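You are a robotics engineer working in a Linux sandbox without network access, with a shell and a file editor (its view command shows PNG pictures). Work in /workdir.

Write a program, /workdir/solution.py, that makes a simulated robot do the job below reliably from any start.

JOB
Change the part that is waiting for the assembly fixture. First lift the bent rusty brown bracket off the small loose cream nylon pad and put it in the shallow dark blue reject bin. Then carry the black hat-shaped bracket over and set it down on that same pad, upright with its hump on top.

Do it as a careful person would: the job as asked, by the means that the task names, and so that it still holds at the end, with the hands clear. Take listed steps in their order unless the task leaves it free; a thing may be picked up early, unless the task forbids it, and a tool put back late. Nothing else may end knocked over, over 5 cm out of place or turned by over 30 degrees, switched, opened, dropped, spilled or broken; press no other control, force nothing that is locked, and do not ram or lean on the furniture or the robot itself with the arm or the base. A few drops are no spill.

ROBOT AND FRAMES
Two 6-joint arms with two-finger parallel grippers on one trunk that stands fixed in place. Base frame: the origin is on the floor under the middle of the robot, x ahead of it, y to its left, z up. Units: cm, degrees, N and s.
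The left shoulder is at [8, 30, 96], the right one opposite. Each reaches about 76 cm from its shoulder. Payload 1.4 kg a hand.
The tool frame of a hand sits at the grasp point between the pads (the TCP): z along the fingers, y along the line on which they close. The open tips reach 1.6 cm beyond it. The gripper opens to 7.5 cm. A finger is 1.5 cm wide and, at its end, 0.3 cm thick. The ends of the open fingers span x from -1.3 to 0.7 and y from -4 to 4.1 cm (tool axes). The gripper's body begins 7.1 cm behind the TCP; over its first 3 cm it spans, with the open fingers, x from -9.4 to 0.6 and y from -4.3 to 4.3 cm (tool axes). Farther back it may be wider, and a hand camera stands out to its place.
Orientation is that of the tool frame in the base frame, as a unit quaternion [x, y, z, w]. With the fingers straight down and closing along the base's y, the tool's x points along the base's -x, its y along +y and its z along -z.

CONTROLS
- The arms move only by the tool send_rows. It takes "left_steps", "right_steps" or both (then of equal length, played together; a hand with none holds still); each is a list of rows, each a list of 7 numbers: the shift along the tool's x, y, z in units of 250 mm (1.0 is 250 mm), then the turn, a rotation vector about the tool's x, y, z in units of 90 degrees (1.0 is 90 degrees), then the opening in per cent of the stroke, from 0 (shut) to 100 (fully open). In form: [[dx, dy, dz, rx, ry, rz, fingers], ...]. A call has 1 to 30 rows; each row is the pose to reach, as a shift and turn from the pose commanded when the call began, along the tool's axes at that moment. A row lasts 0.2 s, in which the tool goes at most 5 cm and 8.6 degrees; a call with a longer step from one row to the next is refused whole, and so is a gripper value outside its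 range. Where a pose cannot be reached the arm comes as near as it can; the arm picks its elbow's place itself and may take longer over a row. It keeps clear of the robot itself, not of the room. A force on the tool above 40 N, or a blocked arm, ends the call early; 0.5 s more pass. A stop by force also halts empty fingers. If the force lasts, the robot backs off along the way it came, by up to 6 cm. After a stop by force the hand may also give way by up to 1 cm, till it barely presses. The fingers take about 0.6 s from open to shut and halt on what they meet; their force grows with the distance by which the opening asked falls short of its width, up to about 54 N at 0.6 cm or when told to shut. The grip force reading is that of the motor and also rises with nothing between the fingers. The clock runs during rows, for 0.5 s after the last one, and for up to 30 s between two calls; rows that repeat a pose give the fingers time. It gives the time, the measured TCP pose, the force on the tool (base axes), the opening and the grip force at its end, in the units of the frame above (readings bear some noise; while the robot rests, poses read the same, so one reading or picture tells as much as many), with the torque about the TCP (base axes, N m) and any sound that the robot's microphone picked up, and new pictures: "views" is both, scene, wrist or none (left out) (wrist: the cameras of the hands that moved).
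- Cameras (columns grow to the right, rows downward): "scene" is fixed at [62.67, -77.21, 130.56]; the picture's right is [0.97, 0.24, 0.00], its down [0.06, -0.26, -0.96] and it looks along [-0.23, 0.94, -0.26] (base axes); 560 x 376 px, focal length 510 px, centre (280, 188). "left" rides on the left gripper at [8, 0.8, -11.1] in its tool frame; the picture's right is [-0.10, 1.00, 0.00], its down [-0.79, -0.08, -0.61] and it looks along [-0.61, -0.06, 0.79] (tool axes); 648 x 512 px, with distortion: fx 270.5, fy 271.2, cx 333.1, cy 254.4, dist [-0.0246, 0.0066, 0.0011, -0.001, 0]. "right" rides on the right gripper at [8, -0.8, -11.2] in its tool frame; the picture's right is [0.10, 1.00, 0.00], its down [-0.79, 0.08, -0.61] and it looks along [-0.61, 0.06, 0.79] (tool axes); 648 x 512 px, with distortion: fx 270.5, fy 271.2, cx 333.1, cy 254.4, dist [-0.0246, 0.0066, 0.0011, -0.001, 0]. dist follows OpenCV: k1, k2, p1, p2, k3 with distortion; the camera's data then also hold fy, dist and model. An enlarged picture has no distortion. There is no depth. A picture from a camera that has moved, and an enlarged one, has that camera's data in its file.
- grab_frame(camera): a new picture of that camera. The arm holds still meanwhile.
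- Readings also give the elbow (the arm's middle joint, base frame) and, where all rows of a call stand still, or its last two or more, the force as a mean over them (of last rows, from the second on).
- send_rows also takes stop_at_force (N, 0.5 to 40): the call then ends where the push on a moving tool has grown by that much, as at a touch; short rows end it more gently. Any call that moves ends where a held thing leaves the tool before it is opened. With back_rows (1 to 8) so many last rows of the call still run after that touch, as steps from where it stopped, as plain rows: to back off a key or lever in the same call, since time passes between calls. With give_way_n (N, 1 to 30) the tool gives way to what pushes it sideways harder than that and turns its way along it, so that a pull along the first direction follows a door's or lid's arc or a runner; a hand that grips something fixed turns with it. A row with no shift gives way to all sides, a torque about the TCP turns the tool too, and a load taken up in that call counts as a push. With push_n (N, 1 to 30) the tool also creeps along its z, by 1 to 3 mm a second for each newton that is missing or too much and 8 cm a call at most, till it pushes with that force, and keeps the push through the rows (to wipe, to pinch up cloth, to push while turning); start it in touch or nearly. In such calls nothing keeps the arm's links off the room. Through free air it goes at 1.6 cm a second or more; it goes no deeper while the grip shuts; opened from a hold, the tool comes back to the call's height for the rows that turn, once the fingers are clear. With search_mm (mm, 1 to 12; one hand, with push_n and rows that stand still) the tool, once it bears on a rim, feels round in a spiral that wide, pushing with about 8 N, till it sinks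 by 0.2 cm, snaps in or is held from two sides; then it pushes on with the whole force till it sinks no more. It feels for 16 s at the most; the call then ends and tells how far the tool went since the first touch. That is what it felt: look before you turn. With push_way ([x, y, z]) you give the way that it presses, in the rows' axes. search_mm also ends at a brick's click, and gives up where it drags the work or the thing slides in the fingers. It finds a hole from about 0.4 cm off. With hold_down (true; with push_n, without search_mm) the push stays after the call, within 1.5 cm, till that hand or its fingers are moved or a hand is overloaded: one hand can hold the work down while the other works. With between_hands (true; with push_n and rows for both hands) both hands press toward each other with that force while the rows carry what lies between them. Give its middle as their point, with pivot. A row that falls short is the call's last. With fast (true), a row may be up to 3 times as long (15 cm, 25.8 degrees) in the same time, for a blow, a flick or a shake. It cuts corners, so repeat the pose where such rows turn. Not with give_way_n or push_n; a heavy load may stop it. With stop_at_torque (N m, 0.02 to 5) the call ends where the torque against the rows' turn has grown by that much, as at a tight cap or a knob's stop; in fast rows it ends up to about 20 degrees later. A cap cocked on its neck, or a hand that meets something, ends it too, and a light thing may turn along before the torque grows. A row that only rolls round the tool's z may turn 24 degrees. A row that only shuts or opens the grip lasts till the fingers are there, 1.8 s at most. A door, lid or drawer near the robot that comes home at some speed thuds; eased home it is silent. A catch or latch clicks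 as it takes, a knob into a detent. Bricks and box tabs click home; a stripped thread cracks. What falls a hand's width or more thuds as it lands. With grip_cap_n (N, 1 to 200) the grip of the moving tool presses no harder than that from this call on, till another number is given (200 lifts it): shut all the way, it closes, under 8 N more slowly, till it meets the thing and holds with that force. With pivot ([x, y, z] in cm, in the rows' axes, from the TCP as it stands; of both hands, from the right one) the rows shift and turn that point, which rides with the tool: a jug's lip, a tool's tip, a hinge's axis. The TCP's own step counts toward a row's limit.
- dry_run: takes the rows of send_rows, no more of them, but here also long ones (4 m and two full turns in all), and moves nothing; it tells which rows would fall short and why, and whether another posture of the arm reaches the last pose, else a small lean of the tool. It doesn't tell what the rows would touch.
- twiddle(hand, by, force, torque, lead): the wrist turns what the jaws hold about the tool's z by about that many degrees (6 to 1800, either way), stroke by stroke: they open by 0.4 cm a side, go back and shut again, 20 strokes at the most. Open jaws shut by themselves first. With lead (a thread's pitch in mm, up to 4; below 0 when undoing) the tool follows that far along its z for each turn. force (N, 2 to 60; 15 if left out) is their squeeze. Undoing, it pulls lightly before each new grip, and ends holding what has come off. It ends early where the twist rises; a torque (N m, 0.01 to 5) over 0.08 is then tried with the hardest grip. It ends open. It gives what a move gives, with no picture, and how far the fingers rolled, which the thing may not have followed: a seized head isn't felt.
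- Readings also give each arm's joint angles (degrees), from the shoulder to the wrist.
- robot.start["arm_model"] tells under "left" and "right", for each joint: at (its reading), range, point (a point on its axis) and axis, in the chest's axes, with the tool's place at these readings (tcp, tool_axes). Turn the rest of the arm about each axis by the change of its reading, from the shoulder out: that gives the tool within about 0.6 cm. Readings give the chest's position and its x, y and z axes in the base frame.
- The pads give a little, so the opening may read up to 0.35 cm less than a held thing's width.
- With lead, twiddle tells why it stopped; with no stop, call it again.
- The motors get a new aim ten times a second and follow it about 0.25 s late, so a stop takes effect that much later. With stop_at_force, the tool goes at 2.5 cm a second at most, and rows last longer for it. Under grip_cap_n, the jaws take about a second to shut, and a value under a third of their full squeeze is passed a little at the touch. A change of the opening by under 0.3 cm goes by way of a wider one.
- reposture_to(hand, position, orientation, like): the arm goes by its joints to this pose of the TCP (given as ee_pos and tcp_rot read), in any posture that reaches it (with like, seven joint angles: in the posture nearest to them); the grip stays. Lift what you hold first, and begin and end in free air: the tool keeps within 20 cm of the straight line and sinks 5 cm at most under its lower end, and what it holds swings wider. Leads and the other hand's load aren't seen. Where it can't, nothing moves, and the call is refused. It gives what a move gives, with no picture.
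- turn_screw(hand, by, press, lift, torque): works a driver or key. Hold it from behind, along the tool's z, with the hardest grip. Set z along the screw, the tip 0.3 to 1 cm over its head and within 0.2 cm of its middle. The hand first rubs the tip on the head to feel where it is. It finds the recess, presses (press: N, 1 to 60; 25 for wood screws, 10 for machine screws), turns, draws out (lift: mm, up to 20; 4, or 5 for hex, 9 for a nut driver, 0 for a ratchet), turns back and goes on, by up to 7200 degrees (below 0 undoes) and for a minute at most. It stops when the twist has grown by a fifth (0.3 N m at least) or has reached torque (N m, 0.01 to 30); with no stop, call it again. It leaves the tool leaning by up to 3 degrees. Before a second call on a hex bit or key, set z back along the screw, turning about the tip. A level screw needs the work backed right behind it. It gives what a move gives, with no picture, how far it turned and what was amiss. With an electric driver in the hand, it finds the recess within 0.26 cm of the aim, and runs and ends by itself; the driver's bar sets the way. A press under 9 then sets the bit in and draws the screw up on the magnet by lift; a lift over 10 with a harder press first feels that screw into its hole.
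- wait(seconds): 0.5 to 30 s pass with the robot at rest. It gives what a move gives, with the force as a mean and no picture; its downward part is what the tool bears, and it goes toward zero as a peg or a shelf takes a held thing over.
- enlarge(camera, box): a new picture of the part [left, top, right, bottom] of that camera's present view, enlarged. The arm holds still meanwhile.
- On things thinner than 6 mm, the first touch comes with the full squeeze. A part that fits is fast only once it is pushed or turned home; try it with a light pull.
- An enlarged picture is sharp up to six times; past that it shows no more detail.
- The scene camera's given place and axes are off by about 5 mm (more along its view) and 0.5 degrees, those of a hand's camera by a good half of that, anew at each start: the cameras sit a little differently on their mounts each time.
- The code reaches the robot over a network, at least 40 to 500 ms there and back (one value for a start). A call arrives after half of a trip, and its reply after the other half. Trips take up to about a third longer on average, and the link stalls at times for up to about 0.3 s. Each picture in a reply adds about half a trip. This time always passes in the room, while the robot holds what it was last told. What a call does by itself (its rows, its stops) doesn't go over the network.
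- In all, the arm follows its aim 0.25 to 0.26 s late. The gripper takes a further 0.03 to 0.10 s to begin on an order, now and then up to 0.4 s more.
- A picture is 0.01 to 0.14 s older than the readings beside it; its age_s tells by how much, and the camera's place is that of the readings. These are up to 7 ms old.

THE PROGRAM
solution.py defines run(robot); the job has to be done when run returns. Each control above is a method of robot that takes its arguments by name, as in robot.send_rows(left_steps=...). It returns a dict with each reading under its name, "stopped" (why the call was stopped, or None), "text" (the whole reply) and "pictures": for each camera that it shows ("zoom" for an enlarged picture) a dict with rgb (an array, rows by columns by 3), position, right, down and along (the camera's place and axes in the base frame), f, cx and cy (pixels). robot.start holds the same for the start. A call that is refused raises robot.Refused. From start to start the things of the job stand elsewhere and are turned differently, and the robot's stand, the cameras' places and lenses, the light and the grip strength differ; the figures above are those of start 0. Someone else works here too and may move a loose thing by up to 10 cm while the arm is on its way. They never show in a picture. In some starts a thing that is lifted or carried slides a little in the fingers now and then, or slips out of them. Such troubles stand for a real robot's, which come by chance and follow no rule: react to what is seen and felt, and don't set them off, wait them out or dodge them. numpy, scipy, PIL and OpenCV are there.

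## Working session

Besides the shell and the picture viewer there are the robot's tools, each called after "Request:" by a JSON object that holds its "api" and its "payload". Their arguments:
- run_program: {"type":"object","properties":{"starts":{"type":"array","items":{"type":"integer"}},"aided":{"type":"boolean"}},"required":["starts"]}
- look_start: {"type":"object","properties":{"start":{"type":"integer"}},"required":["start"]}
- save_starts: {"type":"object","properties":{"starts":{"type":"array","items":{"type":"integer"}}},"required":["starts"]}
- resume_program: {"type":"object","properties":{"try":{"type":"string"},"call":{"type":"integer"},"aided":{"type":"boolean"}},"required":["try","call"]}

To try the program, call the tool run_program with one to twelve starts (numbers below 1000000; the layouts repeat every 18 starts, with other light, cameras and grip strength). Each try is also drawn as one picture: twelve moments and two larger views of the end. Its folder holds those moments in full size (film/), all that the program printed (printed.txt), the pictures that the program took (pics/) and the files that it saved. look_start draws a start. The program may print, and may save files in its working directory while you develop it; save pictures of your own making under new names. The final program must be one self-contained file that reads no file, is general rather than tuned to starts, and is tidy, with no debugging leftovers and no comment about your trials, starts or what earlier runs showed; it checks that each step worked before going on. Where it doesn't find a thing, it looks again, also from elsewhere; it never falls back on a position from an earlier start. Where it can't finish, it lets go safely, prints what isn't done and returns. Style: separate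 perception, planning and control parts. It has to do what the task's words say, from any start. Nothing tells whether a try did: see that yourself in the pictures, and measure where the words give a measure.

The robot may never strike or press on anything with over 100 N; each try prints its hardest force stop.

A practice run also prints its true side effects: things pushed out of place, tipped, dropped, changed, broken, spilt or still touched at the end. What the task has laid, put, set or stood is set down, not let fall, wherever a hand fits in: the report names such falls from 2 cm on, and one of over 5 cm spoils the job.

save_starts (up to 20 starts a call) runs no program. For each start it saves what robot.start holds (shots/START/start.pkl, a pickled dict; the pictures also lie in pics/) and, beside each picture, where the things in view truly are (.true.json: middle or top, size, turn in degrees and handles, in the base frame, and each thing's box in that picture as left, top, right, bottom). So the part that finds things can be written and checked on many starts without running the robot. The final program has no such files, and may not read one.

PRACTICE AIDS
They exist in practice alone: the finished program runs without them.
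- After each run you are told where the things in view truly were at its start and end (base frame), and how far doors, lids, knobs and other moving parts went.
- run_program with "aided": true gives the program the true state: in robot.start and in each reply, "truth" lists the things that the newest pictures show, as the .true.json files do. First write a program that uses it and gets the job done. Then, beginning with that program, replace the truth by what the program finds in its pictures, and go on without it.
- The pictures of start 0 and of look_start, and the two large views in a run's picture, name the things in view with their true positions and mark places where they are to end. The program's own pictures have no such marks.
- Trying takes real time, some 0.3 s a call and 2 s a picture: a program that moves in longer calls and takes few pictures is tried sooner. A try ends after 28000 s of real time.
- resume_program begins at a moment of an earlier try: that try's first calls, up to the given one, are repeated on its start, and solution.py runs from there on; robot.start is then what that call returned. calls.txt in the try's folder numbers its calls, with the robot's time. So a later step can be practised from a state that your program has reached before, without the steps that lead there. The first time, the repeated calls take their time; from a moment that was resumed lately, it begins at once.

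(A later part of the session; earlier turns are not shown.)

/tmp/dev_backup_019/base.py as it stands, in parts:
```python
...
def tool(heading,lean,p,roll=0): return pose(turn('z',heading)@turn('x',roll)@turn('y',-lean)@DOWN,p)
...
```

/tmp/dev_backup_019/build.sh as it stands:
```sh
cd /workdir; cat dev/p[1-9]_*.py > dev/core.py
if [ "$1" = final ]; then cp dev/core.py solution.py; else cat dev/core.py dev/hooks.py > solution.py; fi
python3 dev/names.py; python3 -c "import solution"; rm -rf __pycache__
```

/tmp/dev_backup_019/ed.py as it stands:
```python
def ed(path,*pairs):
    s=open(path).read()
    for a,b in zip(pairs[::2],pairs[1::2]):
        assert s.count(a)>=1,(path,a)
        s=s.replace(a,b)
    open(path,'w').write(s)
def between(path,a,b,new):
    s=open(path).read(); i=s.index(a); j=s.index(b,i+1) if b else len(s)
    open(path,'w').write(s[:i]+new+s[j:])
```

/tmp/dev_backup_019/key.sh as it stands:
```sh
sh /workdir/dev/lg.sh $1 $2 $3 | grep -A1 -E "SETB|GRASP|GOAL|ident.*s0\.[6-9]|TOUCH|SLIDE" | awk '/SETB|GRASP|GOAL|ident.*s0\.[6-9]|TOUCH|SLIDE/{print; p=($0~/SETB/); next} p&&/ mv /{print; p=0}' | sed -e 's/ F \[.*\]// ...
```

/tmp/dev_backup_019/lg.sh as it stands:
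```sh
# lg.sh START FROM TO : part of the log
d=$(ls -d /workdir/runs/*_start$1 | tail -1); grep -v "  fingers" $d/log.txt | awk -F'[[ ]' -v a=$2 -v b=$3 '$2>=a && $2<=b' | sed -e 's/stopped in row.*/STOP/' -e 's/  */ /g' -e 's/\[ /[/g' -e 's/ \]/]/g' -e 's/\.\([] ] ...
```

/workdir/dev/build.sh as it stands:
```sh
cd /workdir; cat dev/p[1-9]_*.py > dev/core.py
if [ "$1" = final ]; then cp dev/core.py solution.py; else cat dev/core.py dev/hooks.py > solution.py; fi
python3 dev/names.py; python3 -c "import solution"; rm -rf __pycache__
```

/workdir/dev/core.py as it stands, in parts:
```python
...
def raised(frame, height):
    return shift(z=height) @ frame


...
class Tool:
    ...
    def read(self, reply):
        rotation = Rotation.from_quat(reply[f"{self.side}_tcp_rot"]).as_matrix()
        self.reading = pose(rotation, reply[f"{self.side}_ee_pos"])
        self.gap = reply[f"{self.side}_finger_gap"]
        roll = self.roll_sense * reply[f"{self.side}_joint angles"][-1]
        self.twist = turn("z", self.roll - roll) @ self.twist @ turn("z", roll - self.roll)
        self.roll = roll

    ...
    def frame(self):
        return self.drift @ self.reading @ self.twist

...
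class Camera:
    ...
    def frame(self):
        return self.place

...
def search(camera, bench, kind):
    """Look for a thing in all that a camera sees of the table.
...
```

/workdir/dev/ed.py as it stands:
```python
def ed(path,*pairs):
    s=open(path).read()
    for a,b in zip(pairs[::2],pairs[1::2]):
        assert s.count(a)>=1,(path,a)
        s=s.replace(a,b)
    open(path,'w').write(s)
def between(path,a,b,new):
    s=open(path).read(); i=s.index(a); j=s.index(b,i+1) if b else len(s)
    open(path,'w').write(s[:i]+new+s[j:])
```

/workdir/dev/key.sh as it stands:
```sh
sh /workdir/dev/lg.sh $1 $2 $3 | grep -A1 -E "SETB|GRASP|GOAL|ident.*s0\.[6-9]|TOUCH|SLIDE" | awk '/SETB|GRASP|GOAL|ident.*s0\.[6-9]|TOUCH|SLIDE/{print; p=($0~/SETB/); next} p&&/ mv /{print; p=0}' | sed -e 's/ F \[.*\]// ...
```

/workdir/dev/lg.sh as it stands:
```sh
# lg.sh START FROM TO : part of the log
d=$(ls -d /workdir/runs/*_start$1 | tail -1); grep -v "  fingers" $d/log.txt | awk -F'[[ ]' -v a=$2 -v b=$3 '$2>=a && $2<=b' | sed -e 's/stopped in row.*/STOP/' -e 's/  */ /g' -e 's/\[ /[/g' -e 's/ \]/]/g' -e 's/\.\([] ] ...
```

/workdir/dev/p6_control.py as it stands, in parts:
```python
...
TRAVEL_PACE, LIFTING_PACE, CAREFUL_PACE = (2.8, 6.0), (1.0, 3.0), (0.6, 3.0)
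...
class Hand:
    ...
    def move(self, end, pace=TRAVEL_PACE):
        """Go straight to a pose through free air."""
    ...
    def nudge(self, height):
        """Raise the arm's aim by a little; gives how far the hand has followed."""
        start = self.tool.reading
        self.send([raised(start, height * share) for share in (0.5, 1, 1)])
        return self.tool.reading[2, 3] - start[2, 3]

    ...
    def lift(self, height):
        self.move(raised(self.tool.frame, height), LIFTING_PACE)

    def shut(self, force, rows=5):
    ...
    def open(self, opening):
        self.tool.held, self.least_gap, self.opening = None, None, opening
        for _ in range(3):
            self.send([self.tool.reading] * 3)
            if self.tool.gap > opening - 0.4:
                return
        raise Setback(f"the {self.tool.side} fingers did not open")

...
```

```bash
cd /workdir && sh dev/lg.sh 227 15 32 | cut -c1-120;  sh dev/lg.sh 227 42 58 | grep -v align| cut -c1-120; sh dev/lg.sh 227 90 110 | cut -c1-120
```

```text
[15 30s] track rusty [58.2 0.7 91.1] y-89 t10 s0.84 v0.91 d[0.2 -0.4 -0.8] [1 3 0]
[15 30s] align l same drift [-0.6 0.5 0.7] twist [1 -3 0]
[15 30s] GRASP rusty left [57.2 1.3 93.2] h-0 r-11 l40 op6.2 c0.0 sp2.2 rm4.2
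[16 34s] mv l 7 [57.2 2.1 97.6] h-1 r-12 l41 err [-0 0.1 0] 0 gap 6.4 F [1 1 1] 
[17 36s] mv l 6 [57.2 1.8 96.1] h-1 r-12 l41 err [-0 -0 0.1] 0 gap 6.22 F [4 -3 3] 
[18 36s] track rusty [57.9 1.1 91.9] y-90 t11 s0.90 v0.99 d[-0 0 -0.1] [0 0 0]
[18 36s] align l same drift [-0.6 0.5 0.8] twist [1 -3 0]
[19 40s] mv l 10 [57.2 1.3 93.2] h-2 r-12 l41 err [-0.1 -0.1 -0] 0 gap 6.22 F [1 0 1] 
[20 42s] mv l 3 [57.2 1.3 93.2] h-0 r-11 l40 err [0.1 -0.1 -0.1] 0 gap 6.22 F [-6 4 -1] 
[21 42s] track rusty [58 1 91.9] y-90 t11 s0.96 v0.80 d[0.1 -0.1 -0] [0 -0 0]
[21 42s] align l same drift [-0.7 0.6 0.8] twist [2 -3 0]
[22 45s] mv l 5 [57.3 1.3 93.2] h-1 r-11 l41 err [-0.1 -0 -0.2] 0 gap 5.02 F [-2 2 1] 
[23 48s] mv l 7 [57.3 1.3 96.4] h-0 r-11 l40 err [-0.5 0.2 -1] 2 gap 5.02 F [-6 4 -2] 
[24 48s] hold [0.02 -0.04 -0] [-1 -0 0] s0.98 gap 5.02 tip [-0.03 -0.05 -0.52]
[25 48s] GOAL None [46.3 -1.1 92.3] h-0 r-1 l40 [46.9 -1.1 91.2] y-90 t0 c4.2 sp6.6 rm3.9
[25 48s] GOAL None [46.3 -1.1 92.3] h-0 r-1 l40 [46.9 -1.1 91.2] y-90 t0 c4.2 sp6.6 rm3.9
[26 51s] mv l 8 [46.3 -1.1 95.7] h-0 r-1 l40 err [0.3 -0.2 -0.9] 1 gap 5.02 F [8 -8 1] 
[28 51s] hold [0.03 -0 -0.01] [0 -3 -0] s0.98 gap 5.02 tip [-0.04 -0.04 -0.5]
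[28 51s] GOAL None [46.4 -1.1 92.3] h-0 r-1 l37 [46.9 -1.1 91.2] y-90 t0 c3.3 sp5.5 rm4.0
[29 51s] hold [-0 0 0] [-0 -0 -0] s0.98 gap 5.02 tip [-0.04 -0.04 -0.5]
[30 55s] mv l 2 [46.4 -1.1 94.8] h-1 r-1 l40 err [-0.2 0.1 -0.1] 1 gap 5.02 F [7 -7 1] 
[31 56s] mv l 3 [46.2 -1 94.2] h-1 r-1 l39 err [-0.1 0.1 0.2] 0 gap 5.02 F [4 -4 0] 
[32 58s] mv l 3 [46 -0.9 93.8] h-1 r-1 l39 err [-0 -0 0.1] 0 gap 5.02 F [4 -4 0] 
[42 72s] GRASP rusty left [47.3 -0.2 92.1] h-93 r-0 l28 op6.4 c0.0 sp1.8 rm2.4
[43 81s] mv l 26 [47.3 -0.2 98] h-93 r3 l30 err [-0.3 -0.1 0.7] 1 gap 6.4 F [0 -0 1] 
[45 81s] track rusty [46.9 -0.9 91.5] y-90 t1 s0.78 v1.00 d[-0.3 -0.3 0.4] [-0 1 2]
[45 81s] GRASP rusty left [47.3 -0.1 92] h-93 r-0 l32 op6.4 c0.0 sp1.3 rm1.8
[46 85s] mv l 5 [47.3 -0.1 98.3] h-92 r5 l35 err [0 0.1 -0.1] 1 gap 6.4 F [7 -4 4] 
[47 88s] mv l 10 [47.3 -0.1 94.9] h-93 r2 l33 err [0 0 0.4] 1 gap 6.4 F [-1 -0 1] 
[48 88s] track rusty [47.2 -0.7 91.3] y-92 t0 s0.97 v1.00 d[-0 -0.1 0.1] [-0 -0 1]
[49 92s] mv l 10 [47.3 -0.1 92] h-93 r0 l32 err [-0 0 -0.3] 1 gap 6.38 F [-5 3 1] 
[50 93s] mv l 2 [47.3 -0.1 92] h-93 r-1 l32 err [-0.1 0 -0.2] 0 gap 6.4 F [-6 2 -1] 
[51 94s] mv l 2 [47.2 -0.1 92] h-93 r-1 l32 err [0.1 -0 -0.1] 0 gap 6.4 F [-7 3 -1] 
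[52 94s] track rusty [47.2 -0.7 91.2] y-93 t0 s0.98 v1.00 d[-0 -0 0] [0 0 -0]
[53 97s] mv l 5 [47.4 -0.2 91.9] h-93 r-1 l32 err [-0 0.1 0] 0 gap 4.34 F [-7 3 1] 
[54 100s] mv l 7 [47.3 -0 95.3] h-93 r2 l34 err [-0.1 0.1 -1.4] 2 gap 4.34 F [4 -3 -1] 
[55 100s] hold [0.07 0 -0.08] [-1 0 0] s0.97 gap 4.34 tip [-0.13 -0.01 -0.95]
[56 100s] GOAL reject bin [47.8 30.6 92.2] h-87 r-1 l32 [47.8 30.2 91.5] y-87 t0 c0.9 sp2.6 rm3.3
[56 100s] GOAL reject bin [47.8 30.6 92.2] h-87 r-1 l32 [47.8 30.2 91.5] y-87 t0 c0.9 sp2.6 rm3.3
[56 100s] GOAL reject bin [47.8 30.6 92.2] h-87 r-1 l32 [47.8 30.2 91.5] y-87 t0 c0.9 sp2.6 rm3.3
[57 103s] mv l 8 [47.2 -0 104.7] h-92 r12 l41 err [-0.2 0.4 -0.1] 1 gap 4.34 F [3 -2 0] 
[58 108s] mv l 19 [47.8 30.6 104.7] h-87 r14 l33 err [0.2 -0.3 -0.1] 2 gap 4.34 F [3 0 1] 
[90 167s] mv r 3 [47.8 -13 96.7] h-63 r1 l38 err [0.2 0 0.1] 0 gap 4.34 F [-6 -6 -6] 
[91 173s] mv r 26 [57.3 0.5 96.7] h31 r0 l39 err [-0.3 0.1 -0] 1 gap 4.34 F [-8 -4 -3] 
[92 175s] mv r 3 [57.3 0.5 96.7] h31 r0 l39 err [0.2 -0.4 -0.8] 1 gap 4.34 F [6 4 2] 
[94 175s] hold [-0 0 0.01] [-0 0 -0] s0.83 gap 4.34 tip [0.14 -0.02 -0.78]
[94 175s] track pad [56.6 -0.1 91.4] y7 t2 s0.86 v0.58 d[-1.3 -0.9 0.7] [1 -1 7]
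[94 175s] align r same drift [1.5 0.2 -1.5] twist [2 6 3]
[94 175s] GOAL pad [57.3 0.5 93.3] h31 r0 l39 [57.9 0.9 92.5] y-148 t0 c0.4 sp4.8 rm3.0
[95 178s] mv r 7 [57.3 0.5 96.7] h31 r0 l39 err [-0 0.2 -0.8] 1 gap 4.34 F [6 4 0] 
[96 178s] hold [0 0.01 -0.01] [0 -0 -0] s0.88 gap 4.34 tip [0.13 -0.01 -0.78]
[96 178s] track pad [57.9 0.4 90.7] y0 t0 s0.84 v0.66 d[-0 -0.4 0] [0 0 0]
[97 181s] mv r 3 [57.2 0.7 95.5] h31 r0 l38 err [0.2 0.1 0.2] 0 gap 4.34 F [7 5 0] 
[98 182s] mv r 3 [57.4 0.8 95.2] h31 r0 l38 err [-0.1 0 -0.1] 0 gap 4.34 F [-0 1 -2] 
[99 184s] mv r 3 [57.3 0.8 94.5] h31 r0 l38 err [0.1 0 0.1] 0 gap 4.34 F [6 4 0] 
[100 185s] mv r 3 [57.4 0.8 94] h31 r0 l38 err [-0.1 -0 -0] 0 gap 4.34 F [6 4 1] 
[101 186s] mv r 3 [57.4 0.8 93.4] h31 r0 l38 err [0.1 0 0.1] 0 gap 4.34 F [6 5 -0] 
[102 188s] mv r 3 [57.4 0.8 93] h31 r0 l38 err [0.1 0.1 0.5] 1 gap 4.34 F [5 3 1] 
[103 189s] mv r 3 [57.6 0.9 93.9] h31 r0 l39 err [-0.1 -0.1 -0.5] 0 gap 4.34 F [-2 -1 -3] 
[103 189s] TOUCH True above 0.06 leeway 0.9 load [58 1.1 92.6] y-148 t0
[104 191s] mv r 3 [57.4 0.8 93.4] h31 r0 l39 err [0 0.1 0] 0 gap 5.84 F [-0 -0 -2] 
[105 194s] mv r 10 [57.4 0.9 98.9] h31 r0 l39 err [0.1 -0 2] 2 gap 5.84 F [-7 -4 -3] 
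[106 194s] track hat [57.7 1 92.5] y-148 t2 s0.96 v0.94 d[-0.4 -0.2 -0] [-1 2 -0]
[107 196s] mv r 4 [57.4 0.8 105] h31 r0 l43 err [0.2 0.1 -0.1] 0 gap 5.84 F [-10 -5 -5] 
[108 203s] mv r 27 [24.5 -30 105] h0 r0 l12 err [0.3 -0.1 -0.2] 0 gap 5.84 F [2 1 2] 
[108 203s] END
```

View /workdir/runs/030_start227/film.png

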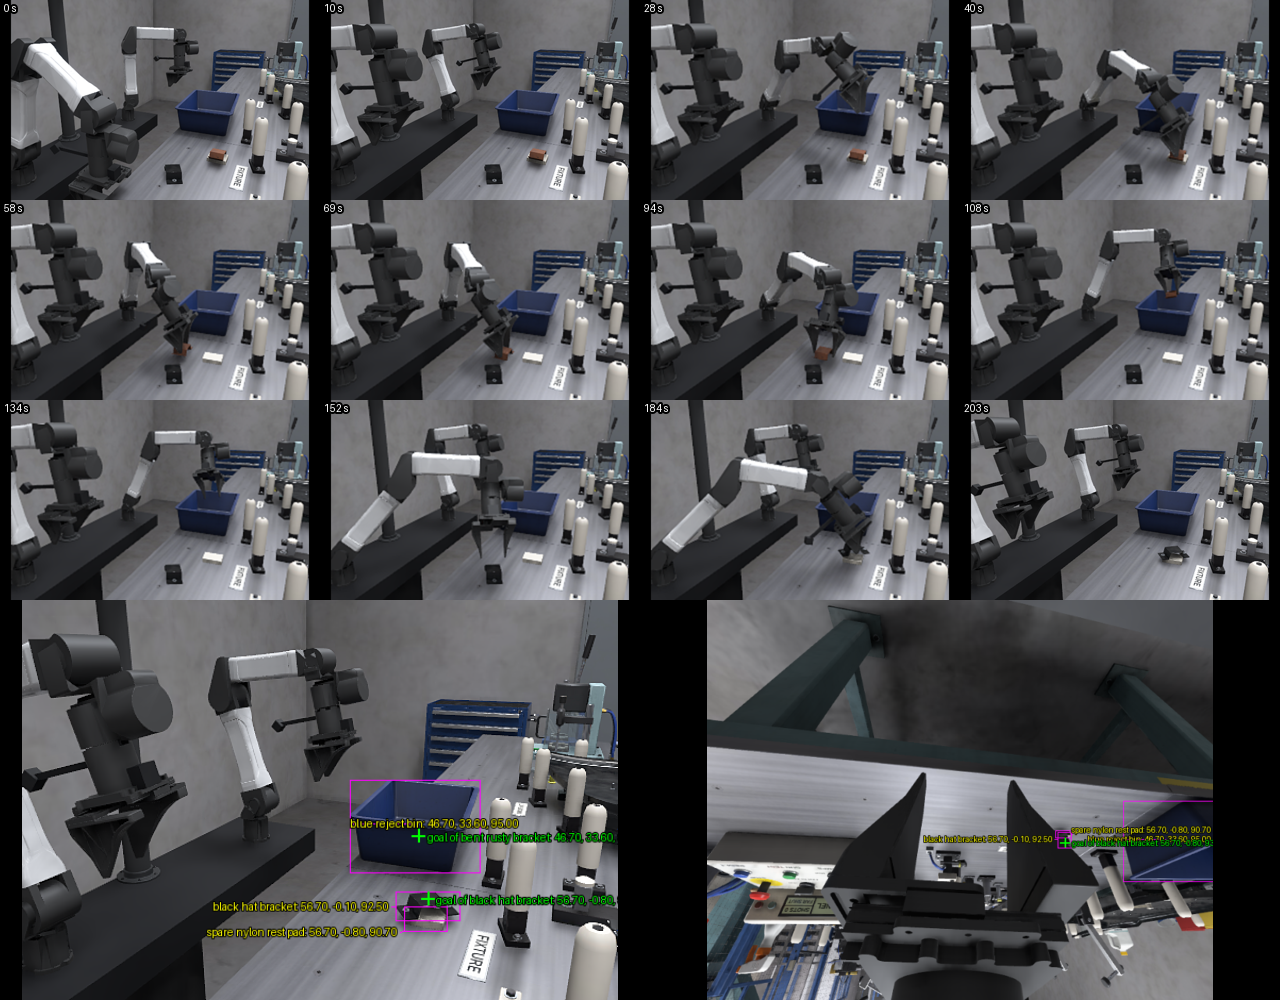

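```bash
cd /workdir && python3 - <<'E'
import glob,re,numpy as np
R=[];Q=[]
for d in sorted(glob.glob('runs/02[0-9]_*')+glob.glob('runs/030*')):
    try: L=[l for l in open(d+'/log.txt').read().splitlines() if ' mv ' in l]
    except: continue
    P=[(int(re.search(r'mv . (\d+)',l).group(1)),[float(x) for x in re.search(r'mv . \d+ \[(.*?)\]',l).group(1).split()],[float(x) for x in re.search(r'err \[(.*?)\]',l).group(1).split()],float(re.search(r'gap ([\d.]+)',l).group(1))) for l in L]
    for a,b,c,e in zip(P,P[1:],P[2:],P[3:]):
        if b[0]==5 and a[3]-b[3]>.7 and b[3]>2 and abs(c[3]-b[3])<.2:
            R.append(c[1][2]+c[2][2]-b[1][2]-b[2][2]); Q.append(e[2][2])
print(len(R),np.percentile(R,[0,10,50,90,100]).round(1),np.percentile(Q,[0,10,50,90,100]).round(1))
E
```

```text
116 [0.6 1.7 3.  4.  4.1] [-1.9 -1.4 -0.3  0.2  0.8]
```

```bash
cd /workdir && python3 - <<'E'
import sys; sys.path.insert(0,'dev')
from ed import *
ed('dev/p6_control.py','''        self.move(raised(self.tool.frame, height), LIFTING_PACE)
''','''        """Go straight up; with a thing in hand, make up for what the soft joints leave over."""
        end = raised(self.tool.frame, height)
        self.move(end, LIFTING_PACE)
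        short = end[2, 3] - self.tool.frame[2, 3]
        if self.tool.held and short > 0.6:
            self.nudge(short)
''')
E
sh dev/build.sh; for s in 252 217; do grep -E "TOUCH|track rusty" runs/030_start$s/log.txt | tail -4 | cut -c1-120; done
```

```text
[70 113s] TOUCH True above -0.16 leeway 2.5 load [49.3 50.6 91.3] y48 t0
[73 120s]    track rusty bracket [49.4 50.5 91.5] y48 t0 s0.97 v0.98 d[ 0.1 -0.1  0. ] [-0.  0. -0.]
[139 233s] TOUCH True above 0.32 leeway 2.5 load [ 51.6 -10.4  91.8] y-31 t11
[173 287s] TOUCH True above 0.09 leeway 0.9 load [59.  13.6 92.6] y-30 t2
[57 88s]    track rusty bracket [47.3  8.  91.2] y-91 t0 s0.92 v1.00 d[ 0.1  0.2 -0. ] [-0.  0.  0.]
[62 94s]    track rusty bracket [47.1  7.6 91.2] y-91 t0 s0.77 v1.00 d[-0.1 -0.1  0. ] [-0. -0. -0.]
[81 122s] TOUCH True above -0.24 leeway 2.5 load [46.2 38.5 91.2] y-89 t1
[84 128s]    track rusty bracket [46.6 38.5 91.3] y-89 t1 s0.96 v1.00 d[ 0.4  0.  -0.2] [ 0. -1. -0.]
```

Request:
{"api": "run_program", "payload": {"starts": [217,242,260,261,262,263,264,265,266,267,268,269]}}

```text
start 217: the program ran to its end; ended at 181 s after 118 calls; force stops 0; side effects: none; picture: runs/032_start217/film.png
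truly, at the start (base frame, cm): bent rusty bracket middle [58.0, 13.1, 91.9], turned -90.0 degrees; blue reject bin middle [48.9, 42.3, 95.0], turned -18.0 degrees; black hat bracket middle [58.1, 2.2, 91.1], turned -10.0 degrees; spare nylon rest pad middle [58.0, 12.9, 90.7], turned -90.0 degrees
truly, at the end (base frame, cm): bent rusty bracket middle [50.5, 46.2, 91.5], turned 54.0 degrees; blue reject bin middle [48.9, 42.3, 95.0], turned -18.0 degrees; black hat bracket middle [58.2, 12.7, 92.5], turned -27.0 degrees; spare nylon rest pad middle [57.9, 12.8, 90.7], turned -90.0 degrees
truly, parts that move: front left clamp arm turns from 0 (shut) to 115 (open) degrees: 115 at the start, 115 to 115 on the way, 115 at the end
Done: the rusty bracket is in the reject bin and the hat bracket stands on the pad.

start 242: the program ran to its end; ended at 520 s after 272 calls; force stops 0; side effects: none; picture: runs/032_start242/film.png
truly, at the start (base frame, cm): bent rusty bracket middle [58.0, -0.3, 91.9], turned -90.0 degrees; blue reject bin middle [49.6, 22.6, 95.0], turned -1.0 degrees; black hat bracket middle [50.5, -17.8, 91.1], turned 125.0 degrees; spare nylon rest pad middle [58.0, -0.5, 90.7], turned -90.0 degrees
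truly, at the end (base frame, cm): bent rusty bracket middle [49.9, 15.8, 91.5], turned 90.0 degrees; blue reject bin middle [49.6, 22.9, 95.0], turned -1.0 degrees; black hat bracket middle [58.4, -0.8, 92.5], turned -135.0 degrees; spare nylon rest pad middle [57.9, -0.9, 90.7], turned -90.0 degrees
truly, parts that move: fixture clamp switch turns from 0 (shut) to 90 (open) degrees: 0 at the start, 0 to 0 on the way, 0 at the end; main switch turns from 0 (shut) to 90 (open) degrees: 90 at the start, 90 to 90 on the way, 90 at the end; front right clamp arm turns from 0 (shut) to 115 (open) degrees: 115 at the start, 115 to 115 on the way, 115 at the end; far clamp switch turns from 0 (shut) to 90 (open) degrees: 90 at the start, 90 to 90 on the way, 90 at the end; gun test button slides from 0 (shut) to 4 (open) mm: -0 at the start, -0 to -0 on the way, -0 at the end
Looking again: the rusty bracket has slipped.
Looking again: the rusty bracket has slipped.
Looking again: the rusty bracket has slipped.
Looking again: the rusty bracket has slipped.
Done: the rusty bracket is in the reject bin and the hat bracket stands on the pad.

start 260: the program ran to its end; ended at 292 s after 167 calls; force stops 0; side effects: none; picture: runs/032_start260/film.png
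truly, at the start (base frame, cm): bent rusty bracket middle [58.0, -0.3, 91.9], turned -90.0 degrees; blue reject bin middle [49.6, 22.6, 95.0], turned -1.0 degrees; black hat bracket middle [50.5, -17.8, 91.1], turned 125.0 degrees; spare nylon rest pad middle [58.0, -0.5, 90.7], turned -90.0 degrees
truly, at the end (base frame, cm): bent rusty bracket middle [51.8, 18.2, 91.5], turned -92.0 degrees; blue reject bin middle [49.6, 22.6, 95.0], turned -1.0 degrees; black hat bracket middle [58.2, -0.8, 92.5], turned 148.0 degrees; spare nylon rest pad middle [57.9, -0.8, 90.7], turned -90.0 degrees
truly, parts that move: main switch turns from 0 (shut) to 90 (open) degrees: 90 at the start, 90 to 90 on the way, 90 at the end; fixture clamp switch turns from 0 (shut) to 90 (open) degrees: 0 at the start, 0 to 0 on the way, 0 at the end; gun test button slides from 0 (shut) to 4 (open) mm: -0 at the start, -0 to -0 on the way, -0 at the end
Looking again: the hat bracket has slipped.
Looking again: the hat bracket is not where it was.
Done: the rusty bracket is in the reject bin and the hat bracket stands on the pad.

start 261: the program ran to its end; ended at 275 s after 138 calls; force stops 0; side effects: none; picture: runs/032_start261/film.png
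truly, at the start (base frame, cm): bent rusty bracket middle [63.0, -4.4, 91.9], turned -90.0 degrees; blue reject bin middle [50.3, 35.3, 95.0], turned -179.0 degrees; black hat bracket middle [64.7, -27.5, 91.1], turned 0.0 degrees; spare nylon rest pad middle [63.0, -4.6, 90.7], turned -90.0 degrees; fixture clamp switch middle [73.3, -39.0, 98.8], turned to 0.0 degrees (shut 0.0, open 90.0)
truly, at the end (base frame, cm): bent rusty bracket middle [50.4, 30.9, 91.5], turned -71.0 degrees; blue reject bin middle [50.3, 35.3, 95.0], turned -179.0 degrees; black hat bracket middle [63.2, -4.8, 92.5], turned 26.0 degrees; spare nylon rest pad middle [63.0, -4.8, 90.7], turned -90.0 degrees
truly, parts that move: fixture clamp switch turns from 0 (shut) to 90 (open) degrees: 0 at the start, 0 to 0 on the way, 0 at the end; front left clamp arm turns from 0 (shut) to 115 (open) degrees: 115 at the start, 115 to 115 on the way, 115 at the end; front right clamp arm turns from 0 (shut) to 115 (open) degrees: 115 at the start, 115 to 115 on the way, 115 at the end; main switch turns from 0 (shut) to 90 (open) degrees: 90 at the start, 90 to 90 on the way, 90 at the end; far clamp switch turns from 0 (shut) to 90 (open) degrees: 90 at the start, 90 to 90 on the way, 90 at the end
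Done: the rusty bracket is in the reject bin and the hat bracket stands on the pad.

start 262: the program ran to its end; ended at 208 s after 109 calls; force stops 0; side effects: none; picture: runs/032_start262/film.png
truly, at the start (base frame, cm): bent rusty bracket middle [53.0, 9.4, 91.9], turned -90.0 degrees; blue reject bin middle [45.8, 34.4, 95.0], turned -7.0 degrees; black hat bracket middle [41.1, -3.8, 91.1], turned -79.0 degrees; spare nylon rest pad middle [53.0, 9.2, 90.7], turned -90.0 degrees
truly, at the end (base frame, cm): bent rusty bracket middle [46.3, 33.2, 91.5], turned -97.0 degrees; blue reject bin middle [45.8, 34.4, 95.0], turned -7.0 degrees; black hat bracket middle [53.3, 9.3, 92.5], turned 32.0 degrees; spare nylon rest pad middle [53.0, 9.3, 90.7], turned -90.0 degrees; fixture clamp switch middle [63.3, -49.0, 98.8], turned to 0.0 degrees (shut 0.0, open 90.0)
truly, parts that move: fixture clamp switch turns from 0 (shut) to 90 (open) degrees: 0 at the start, 0 to 0 on the way, 0 at the end; front left clamp arm turns from 0 (shut) to 115 (open) degrees: 115 at the start, 115 to 115 on the way, 115 at the end
Done: the rusty bracket is in the reject bin and the hat bracket stands on the pad.

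start 263: the program ran to its end; ended at 385 s after 236 calls; force stops 0; side effects: none; picture: runs/032_start263/film.png
truly, at the start (base frame, cm): bent rusty bracket middle [58.0, 0.3, 91.9], turned -90.0 degrees; blue reject bin middle [46.7, 33.6, 95.0], turned 3.0 degrees; black hat bracket middle [48.3, -14.0, 91.1], turned -62.0 degrees; spare nylon rest pad middle [58.0, 0.1, 90.7], turned -90.0 degrees
truly, at the end (base frame, cm): bent rusty bracket middle [47.7, 26.6, 91.5], turned -86.0 degrees; blue reject bin middle [46.7, 33.6, 95.0], turned 3.0 degrees; black hat bracket middle [57.9, 0.1, 92.5], turned -52.0 degrees; spare nylon rest pad middle [57.9, 0.3, 90.7], turned -90.0 degrees
Looking again: the rusty bracket is not where it was.
Looking again: the rusty bracket has slipped.
Looking again: the rusty bracket has slipped.
Looking again: the rusty bracket has slipped.
Looking again: the hat bracket has slipped.
Looking again: the pad is not where it was.
Done: the rusty bracket is in the reject bin and the hat bracket stands on the pad.

start 264: the program ran to its end; ended at 212 s after 124 calls; force stops 0; side effects: none; picture: runs/032_start264/film.png
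truly, at the start (base frame, cm): bent rusty bracket middle [53.0, -21.1, 91.9], turned -90.0 degrees; blue reject bin middle [46.7, 8.5, 95.0], turned 8.0 degrees; black hat bracket middle [42.3, -43.7, 91.1], turned -27.0 degrees; spare nylon rest pad middle [53.0, -21.3, 90.7], turned -90.0 degrees; fixture clamp switch middle [63.3, -49.0, 98.8], turned to 0.0 degrees (shut 0.0, open 90.0)
truly, at the end (base frame, cm): bent rusty bracket middle [48.7, 13.7, 91.5], turned 80.0 degrees; blue reject bin middle [46.7, 8.5, 95.0], turned 8.0 degrees; black hat bracket middle [53.4, -21.0, 92.5], turned -28.0 degrees; spare nylon rest pad middle [53.0, -21.5, 90.7], turned -90.0 degrees; fixture clamp switch middle [63.3, -49.0, 98.8], turned to 0.0 degrees (shut 0.0, open 90.0)
truly, parts that move: fixture clamp switch turns from 0 (shut) to 90 (open) degrees: 0 at the start, 0 to 0 on the way, 0 at the end; front right clamp arm turns from 0 (shut) to 115 (open) degrees: 115 at the start, 115 to 115 on the way, 115 at the end; main switch turns from 0 (shut) to 90 (open) degrees: 90 at the start, 90 to 90 on the way, 90 at the end; far clamp switch turns from 0 (shut) to 90 (open) degrees: 90 at the start, 90 to 90 on the way, 90 at the end; gun test button slides from 0 (shut) to 4 (open) mm: -0 at the start, -0 to -0 on the way, -0 at the end; reset button slides from 0 (shut) to 4 (open) mm: -0 at the start, -0 to -0 on the way, -0 at the end; front left clamp arm turns from 0 (shut) to 115 (open) degrees: 115 at the start, 115 to 115 on the way, 115 at the end; emergency stop button slides from 0 (shut) to 8 (open) mm: 0 at the start, 0 to 0 on the way, 0 at the end
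Done: the rusty bracket is in the reject bin and the hat bracket stands on the pad.

start 265: the program ran to its end; ended at 197 s after 109 calls; force stops 0; side effects: none; picture: runs/032_start265/film.png
truly, at the start (base frame, cm): bent rusty bracket middle [63.0, -7.7, 91.9], turned -90.0 degrees; blue reject bin middle [52.9, 30.2, 95.0], turned 16.0 degrees; black hat bracket middle [52.2, -9.5, 91.1], turned -53.0 degrees; spare nylon rest pad middle [63.0, -7.9, 90.7], turned -90.0 degrees
truly, at the end (base frame, cm): bent rusty bracket middle [54.3, 26.1, 91.5], turned -56.0 degrees; blue reject bin middle [52.9, 30.2, 95.0], turned 16.0 degrees; black hat bracket middle [63.0, -8.3, 92.5], turned 36.0 degrees; spare nylon rest pad middle [62.9, -8.1, 90.7], turned -90.0 degrees
truly, parts that move: front left clamp arm turns from 0 (shut) to 115 (open) degrees: 115 at the start, 115 to 115 on the way, 115 at the end
Done: the rusty bracket is in the reject bin and the hat bracket stands on the pad.

start 266: the program ran to its end; ended at 173 s after 115 calls; force stops 0; side effects: none; picture: runs/032_start266/film.png
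truly, at the start (base frame, cm): bent rusty bracket middle [53.0, 5.0, 91.9], turned -90.0 degrees; blue reject bin middle [46.8, 42.8, 95.0], turned -169.0 degrees; black hat bracket middle [42.7, -10.8, 91.1], turned 177.0 degrees; spare nylon rest pad middle [53.0, 4.8, 90.7], turned -90.0 degrees
truly, at the end (base frame, cm): bent rusty bracket middle [44.8, 47.0, 91.5], turned -97.0 degrees; blue reject bin middle [46.8, 42.8, 95.0], turned -169.0 degrees; black hat bracket middle [53.4, 5.0, 92.5], turned 149.0 degrees; spare nylon rest pad middle [52.9, 4.9, 90.7], turned -90.0 degrees; fixture clamp switch middle [63.3, -49.0, 98.8], turned to 0.0 degrees (shut 0.0, open 90.0)
truly, parts that move: front left clamp arm turns from 0 (shut) to 115 (open) degrees: 115 at the start, 115 to 115 on the way, 115 at the end; fixture clamp switch turns from 0 (shut) to 90 (open) degrees: 0 at the start, 0 to 0 on the way, 0 at the end
Done: the rusty bracket is in the reject bin and the hat bracket stands on the pad.

start 267: the program ran to its end; ended at 202 s after 126 calls; force stops 0; side effects: none; picture: runs/032_start267/film.png
truly, at the start (base frame, cm): bent rusty bracket middle [58.0, 1.6, 91.9], turned -90.0 degrees; blue reject bin middle [46.9, 26.8, 95.0], turned -171.0 degrees; black hat bracket middle [53.2, -24.9, 91.1], turned 83.0 degrees; spare nylon rest pad middle [58.0, 1.4, 90.7], turned -90.0 degrees
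truly, at the end (base frame, cm): bent rusty bracket middle [47.6, 22.4, 91.5], turned -81.0 degrees; blue reject bin middle [46.9, 26.8, 95.0], turned -171.0 degrees; black hat bracket middle [57.9, 0.7, 92.5], turned 34.0 degrees; spare nylon rest pad middle [57.9, 0.9, 90.7], turned -90.0 degrees
truly, parts that move: fixture clamp switch turns from 0 (shut) to 90 (open) degrees: 0 at the start, 0 to 0 on the way, 0 at the end; front right clamp arm turns from 0 (shut) to 115 (open) degrees: 115 at the start, 115 to 115 on the way, 115 at the end
Done: the rusty bracket is in the reject bin and the hat bracket stands on the pad.

start 268: the program ran to its end; ended at 185 s after 118 calls; force stops 0; side effects: none; picture: runs/032_start268/film.png
truly, at the start (base frame, cm): bent rusty bracket middle [53.0, -7.2, 91.9], turned -90.0 degrees; blue reject bin middle [43.4, 24.4, 95.0], turned 8.0 degrees; black hat bracket middle [36.3, -19.8, 91.1], turned -14.0 degrees; spare nylon rest pad middle [53.0, -7.4, 90.7], turned -90.0 degrees; fixture clamp switch middle [63.3, -49.0, 98.8], turned to 0.0 degrees (shut 0.0, open 90.0)
truly, at the end (base frame, cm): bent rusty bracket middle [44.2, 20.1, 91.5], turned -82.0 degrees; blue reject bin middle [43.4, 24.4, 95.0], turned 8.0 degrees; black hat bracket middle [52.8, -7.6, 92.5], turned -28.0 degrees; spare nylon rest pad middle [52.7, -7.8, 90.7], turned -90.0 degrees; fixture clamp switch middle [63.3, -49.0, 98.8], turned to 0.0 degrees (shut 0.0, open 90.0)
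truly, parts that move: fixture clamp switch turns from 0 (shut) to 90 (open) degrees: 0 at the start, 0 to 0 on the way, 0 at the end
Done: the rusty bracket is in the reject bin and the hat bracket stands on the pad.

start 269: the program ran to its end; ended at 221 s after 129 calls; force stops 0; side effects: none; picture: runs/032_start269/film.png
truly, at the start (base frame, cm): bent rusty bracket middle [68.0, -16.6, 91.9], turned -90.0 degrees; blue reject bin middle [57.8, 16.2, 95.0], turned 178.0 degrees; black hat bracket middle [59.8, -30.9, 91.1], turned 113.0 degrees; spare nylon rest pad middle [68.0, -16.8, 90.7], turned -90.0 degrees
truly, at the end (base frame, cm): bent rusty bracket middle [59.9, 11.9, 91.5], turned -75.0 degrees; blue reject bin middle [57.8, 16.2, 95.0], turned 178.0 degrees; black hat bracket middle [68.2, -16.6, 92.5], turned -156.0 degrees; spare nylon rest pad middle [67.9, -16.9, 90.7], turned -89.0 degrees
truly, parts that move: fixture clamp switch turns from 0 (shut) to 90 (open) degrees: 0 at the start, 0 to 0 on the way, 0 at the end; main switch turns from 0 (shut) to 90 (open) degrees: 90 at the start, 90 to 90 on the way, 90 at the end; gun test button slides from 0 (shut) to 4 (open) mm: -0 at the start, -0 to -0 on the way, -0 at the end; front right clamp arm turns from 0 (shut) to 115 (open) degrees: 115 at the start, 115 to 115 on the way, 115 at the end; far clamp switch turns from 0 (shut) to 90 (open) degrees: 90 at the start, 90 to 90 on the way, 90 at the end
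Done: the rusty bracket is in the reject bin and the hat bracket stands on the pad.
```

```bash
cd /workdir && sh dev/key.sh 263 0 400 | grep -v GOAL | cut -c1-100;  sh dev/lg.sh 263 205 228 | grep -v " mv " | cut -c1-110
```

```text
[6 8s] identify reject bin [47.2 33.7 96.1] y-177 t0 s0.87 v1.00 
[8 8s] identify rusty [53.4 1 89.9] y-16 t6 s0.65 v1.00 
[11 8s] identify hat [48.8 -14 91.8] y118 t0 s0.83 v0.91 
[12 8s] GRASP rusty left [52.8 1.2 93.1] h-16 r-0 l34 op6.4 c1.5 sp3.9 rm2.6
[16 20s] SETBACK the rusty is not where it was
[17 23s] mv l 9 [52.9 1.2 104] h-16 r-2 l40 err [0.1 -0.1 -1.3] 2 gap 6.41 
[23 28s] identify rusty [57.8 1.3 90.8] y-89 t9 s0.73 v1.00 
[24 28s] GRASP rusty left [57.2 1.5 93.2] h1 r-9 l37 op6.2 c0.0 sp2.6 rm4.5
[28 40s] GRASP rusty left [57.2 1.5 93.2] h1 r-9 l37 op6.2 c0.0 sp2.5 rm4.5
[40 57s] SETBACK the rusty has slipped
[40 57s] mv l 10 [42.1 -3 96.7] h0 r-0 l30 err [0.9 -0.2 -0.6] 1 gap 3.19 STOP
[49 72s] identify rusty [51.7 -0.4 91] y-88 t3 s0.81 v1.00 
[51 87s] GRASP rusty right [51.2 -0.4 93.9] h2 r0 l32 op6.2 c0.0 sp2.6 rm5.3
[55 95s] GRASP rusty right [51.3 -0.4 94] h2 r0 l28 op6.2 c0.0 sp2.9 rm5.0
[75 120s] TOUCH True above 1.38 leeway 2.5 load [42.6 -1.1 92.5] y-90 t1
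[81 133s] GRASP rusty left [42.8 -0.9 92.1] h-89 r0 l20 op6.4 c0.0 sp2.9 rm3.2
[85 142s] GRASP rusty left [42.8 -0.8 92.1] h-89 r0 l24 op6.4 c0.0 sp1.7 rm2.3
[93 156s] SETBACK the rusty has slipped
[93 156s] mv l 7 [42.8 -0.8 95.5] h-89 r1 l25 err [-0.1 0.1 -0.8] 1 gap 0.0 STOP
[101 169s] identify rusty [42.7 -1.1 91] y-90 t1 s0.87 v1.00 
[102 169s] GRASP rusty left [42.7 -0.7 92.1] h-90 r0 l24 op6.4 c0.0 sp2.4 rm2.2
[106 182s] GRASP rusty left [42.7 -0.7 92.1] h-90 r0 l24 op6.4 c0.0 sp1.7 rm2.2
[117 197s] SETBACK the rusty has slipped
[117 197s] mv l 6 [42.8 -0.8 104.9] h-90 r11 l33 err [-0.1 0.1 -0.8] 1 gap 0.0 STOP
[124 208s] identify rusty [42.5 -6.2 91.1] y-102 t178 s0.76 v1.00 
[125 208s] GRASP rusty left [43.1 -3.4 92.2] h-102 r-0 l36 op6.4 c1.0 sp2.3 rm3.7
[129 220s] GRASP rusty left [43.1 -3.4 92.2] h-102 r-0 l36 op6.4 c1.0 sp2.4 rm3.7
[143 239s] SLIDE [0.31 0.01 0.22] [-1 7 0] s0.98 gap 4.34 tip [-2.43 -0.01 0.31]
[155 258s] TOUCH True above -0.02 leeway 2.5 load [47.9 26.2 91.8] y-86 t168
[162 273s] GRASP hat right [48.3 -14.3 92.4] h28 r0 l36 op6.2 c0.0 sp11.2 rm2.6
[166 279s] GRASP hat right [48.3 -14.3 92.4] h28 r0 l36 op6.2 c0.0 sp11.3 rm2.6
[174 293s] SETBACK the hat has slipped
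[174 293s] mv r 7 [48.3 -14.2 95.9] h28 r0 l36 err [-0.1 -0.2 -1.1] 1 gap 3.0 STOP
[182 306s] identify hat [48.5 -14.2 90.8] y118 t2 s0.77 v1.00 
[183 306s] identify hat [41.6 21.1 91.5] y117 t14 s0.79 v0.17 
[184 306s] identify hat [55.5 20.3 91.5] y53 t148 s0.71 v0.36 
[187 306s] GRASP hat right [48 -14.5 92.4] h28 r0 l36 op6.2 c0.0 sp11.3 rm2.7
[210 345s] SLIDE [0.3 -0.01 0.38] [-1 0 0] s0.62 gap 4.73 tip [0.02 0.22 0.15]
[210 345s] SETBACK the pad is not where it was
[216 351s] SLIDE [0 0 0] [0 0 0] s0.99 gap 4.59 tip [-0.01 0.23 0.43]
[216 351s] identify pad [58.5 0.6 91.1] y-179 t1 s0.93 v1.00 
[229 370s] TOUCH True above 0.21 leeway 0.9 load [58.6 0.6 92.7] y129 t1
[207 343s] hold [0 -0 0.01] [0 -0 0] s0.65 gap 4.98 tip [0.01 0.23 -0.34]
[207 343s] track pad [59.8 0.8 90.5] y73 t20 s0.89 v0.75 d[6.2 -0.1 -0.2] [-14 -14 1]
[207 343s] align r FAIL drift [0.8 -0.8 -0.9] twist [-2 4 -0]
[207 343s] GOAL pad [52.9 0.7 93.8] h20 r0 l37 [53.6 0.9 92.5] y110 t0 c0.2 sp5.4 rm3.3
[210 345s] SLIDE [0.3 -0.01 0.38] [-1 0 0] s0.62 gap 4.73 tip [0.02 0.22 0.15]
[210 345s] track pad [59.4 0.7 90.7] y72 t24 s0.81 v0.86 d[5.8 -0.3 -0] [-18 -16 1]
[210 345s] align r FAIL drift [0.8 -0.8 -0.9] twist [-2 4 -0]
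[210 345s] SETBACK the pad is not where it was
[212 345s] hold [0 0 0] [-0 -0 -0] s0.62 gap 4.73 tip [0.02 0.22 0.15]
[212 345s] track pad [59.5 0.7 90.5] y72 t24 s0.82 v0.86 d[5.9 -0.2 -0.2] [-18 -17 1]
[212 345s] align r FAIL drift [0.8 -0.8 -0.9] twist [-2 4 -0]
[215 351s] hold [0.16 0.02 0.22] [1 0 -1] s0.66 gap 4.59 tip [-0.01 0.23 0.43]
[216 351s] SLIDE [0 0 0] [0 0 0] s0.99 gap 4.59 tip [-0.01 0.23 0.43]
[216 351s] identify pad [58.5 0.6 91.1] y-179 t1 s0.93 v1.00 
[216 351s] GOAL pad [58 0.1 94.6] h39 r0 l38 [58.5 0.6 92.5] y129 t0 c3.2 sp1.4 rm2.3
[216 351s] GOAL pad [58 0.1 94.6] h39 r0 l38 [58.5 0.6 92.5] y129 t0 c3.2 sp1.4 rm2.3
[220 357s] hold [0.02 -0.02 -0.04] [0 -0 0] s0.66 gap 4.59 tip [0.01 0.19 0.41]
[220 357s] track pad [58.6 0.6 91.1] y-180 t2 s0.86 v1.00 d[0.1 0 0.4] [1 -1 -0]
[220 357s] align r same drift [0.8 -0.6 -1.3] twist [-3 5 -1]
[220 357s] GOAL pad [58 0.2 94.5] h39 r0 l37 [58.5 0.6 92.5] y129 t0 c1.5 sp2.4 rm2.3
[223 362s] hold [-0.02 0.01 0.04] [-0 -0 -0] s0.79 gap 4.59 tip [0 0.23 0.44]
[223 362s] track pad [58.7 0.8 90.6] y-180 t1 s0.61 v0.94 d[0.1 0.2 -0.1] [1 -0 -1]
```

```bash
cd /workdir && sh dev/key.sh 242 0 400 | grep -v GOAL | cut -c1-100
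```

```text
[6 9s] identify reject bin [49.9 22.9 95] y179 t1 s0.87 v1.00 
[8 9s] identify rusty [58.1 -0.1 91.3] y-90 t10 s0.81 v1.00 
[10 9s] identify hat [50.9 -17.6 90.7] y124 t0 s0.81 v1.00 
[11 9s] GRASP rusty right [57.5 -1.1 92.6] h0 r9 l36 op7.5 c1.6 sp1.8 rm1.2
[15 29s] GRASP rusty right [57.5 -1.1 92.6] h0 r9 l36 op7.5 c1.6 sp2.0 rm1.2
[29 52s] SETBACK the rusty has slipped
[29 52s] mv r 7 [57.7 -1.3 95.7] h1 r9 l36 err [-0.1 -0 0.9] 1 gap 4.67 STOP
[38 66s] identify rusty [57.6 0.8 91.9] y-76 t11 s0.68 v1.00 
[39 66s] GRASP rusty right [57.1 -0.4 92.6] h14 r8 l45 op7.5 c1.6 sp6.0 rm1.4
[43 82s] GRASP rusty right [57.1 -0.4 92.6] h14 r8 l45 op7.5 c1.6 sp5.5 rm1.4
[56 104s] SETBACK the rusty has slipped
[56 104s] mv r 5 [51.6 -7.4 96.2] h59 r9 l32 err [-0 0.3 3.1] 3 gap 5.15 STOP
[64 116s] identify rusty [50.8 -9.4 91.9] y-6 t88 s0.93 v1.00 
[65 116s] GRASP rusty right [50.7 -9.8 94.6] h84 r0 l44 op6.4 c1.0 sp5.3 rm3.7
[69 140s] GRASP rusty right [50.7 -9.8 94.6] h84 r-0 l44 op6.4 c1.0 sp5.6 rm3.7
[99 188s] TOUCH True above -0.93 leeway 2.5 load [47.3 -1.9 91] y-166 t157
[105 214s] GRASP rusty left [43.8 -1.5 92.1] h14 r0 l44 op6.4 c1.0 sp6.3 rm1.8
[109 221s] GRASP rusty left [43.8 -1.5 92.1] h14 r0 l44 op6.4 c1.0 sp6.4 rm1.8
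[119 237s] SLIDE [0.34 -0 -0.42] [1 1 1] s0.81 gap 4.34 tip [2.24 -0.06 0.96]
[121 241s] SETBACK the rusty has slipped
[121 241s] mv l 7 [43.1 -1.3 105.5] h14 r-0 l49 err [0 -0.1 0.9] 1 gap 0.0 STOP
[128 251s] identify rusty [43.3 4 91.7] y19 t89 s0.93 v0.99 
[131 272s] GRASP rusty right [40.5 1.8 93.1] h-71 r0 l-38 op4.2 c2.0 sp1.9 rm1.8
[135 279s] GRASP rusty right [40.5 1.8 93.1] h-71 r0 l-38 op4.2 c2.0 sp1.7 rm1.8
[146 296s] SLIDE [0 0 0] [0 0 0] s0.06 gap 2.06 tip [-3.3 0.17 0.32]
[153 313s] SLIDE [0 0 0] [0 0 0] s0.09 gap 2.03 tip [-3.3 0.17 0.32]
[154 313s] SLIDE [0 0 0] [0 0 0] s0.10 gap 2.03 tip [-3.3 0.17 0.32]
[161 325s] TOUCH True above 1.37 leeway 2.5 load [50.9 -6.1 92.9] y151 t168
[167 338s] GRASP rusty left [49 -6.3 92.2] h-32 r0 l36 op6.4 c1.0 sp2.1 rm3.1
[171 346s] GRASP rusty left [49 -6.3 92.2] h-32 r0 l36 op6.4 c1.0 sp2.6 rm3.1
[181 360s] SLIDE [0 0 0] [0 0 0] s0.04 gap 3.42 tip [2.68 0 0.22]
[183 362s] SETBACK the rusty has slipped
[183 362s] mv l 6 [49.1 -6.3 105.3] h-32 r-2 l46 err [-0.1 -0.1 -8.5] 9 gap 0.0 STOP
[192 376s] identify rusty [49.2 -7.2 91.2] y142 t179 s0.97 v1.00 
[193 376s] GRASP rusty left [46.9 -5.4 92.2] h-38 r0 l36 op6.4 c1.0 sp4.6 rm2.4
[197 396s] GRASP rusty left [46.9 -5.4 92.2] h-38 r0 l36 op6.4 c1.0 sp4.7 rm2.4
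[226 440s] TOUCH True above 0.01 leeway 2.5 load [50 15.5 91.4] y90 t179
[233 457s] GRASP hat right [50.5 -17 91.9] h-56 r0 l40 op6.4 c0.0 sp4.0 rm3.7
[237 463s] GRASP hat right [50.5 -16.9 91.9] h-56 r0 l44 op6.4 c0.0 sp3.9 rm2.6
[267 507s] TOUCH True above 0.22 leeway 0.9 load [58.7 -0.1 92.7] y-136 t1
```

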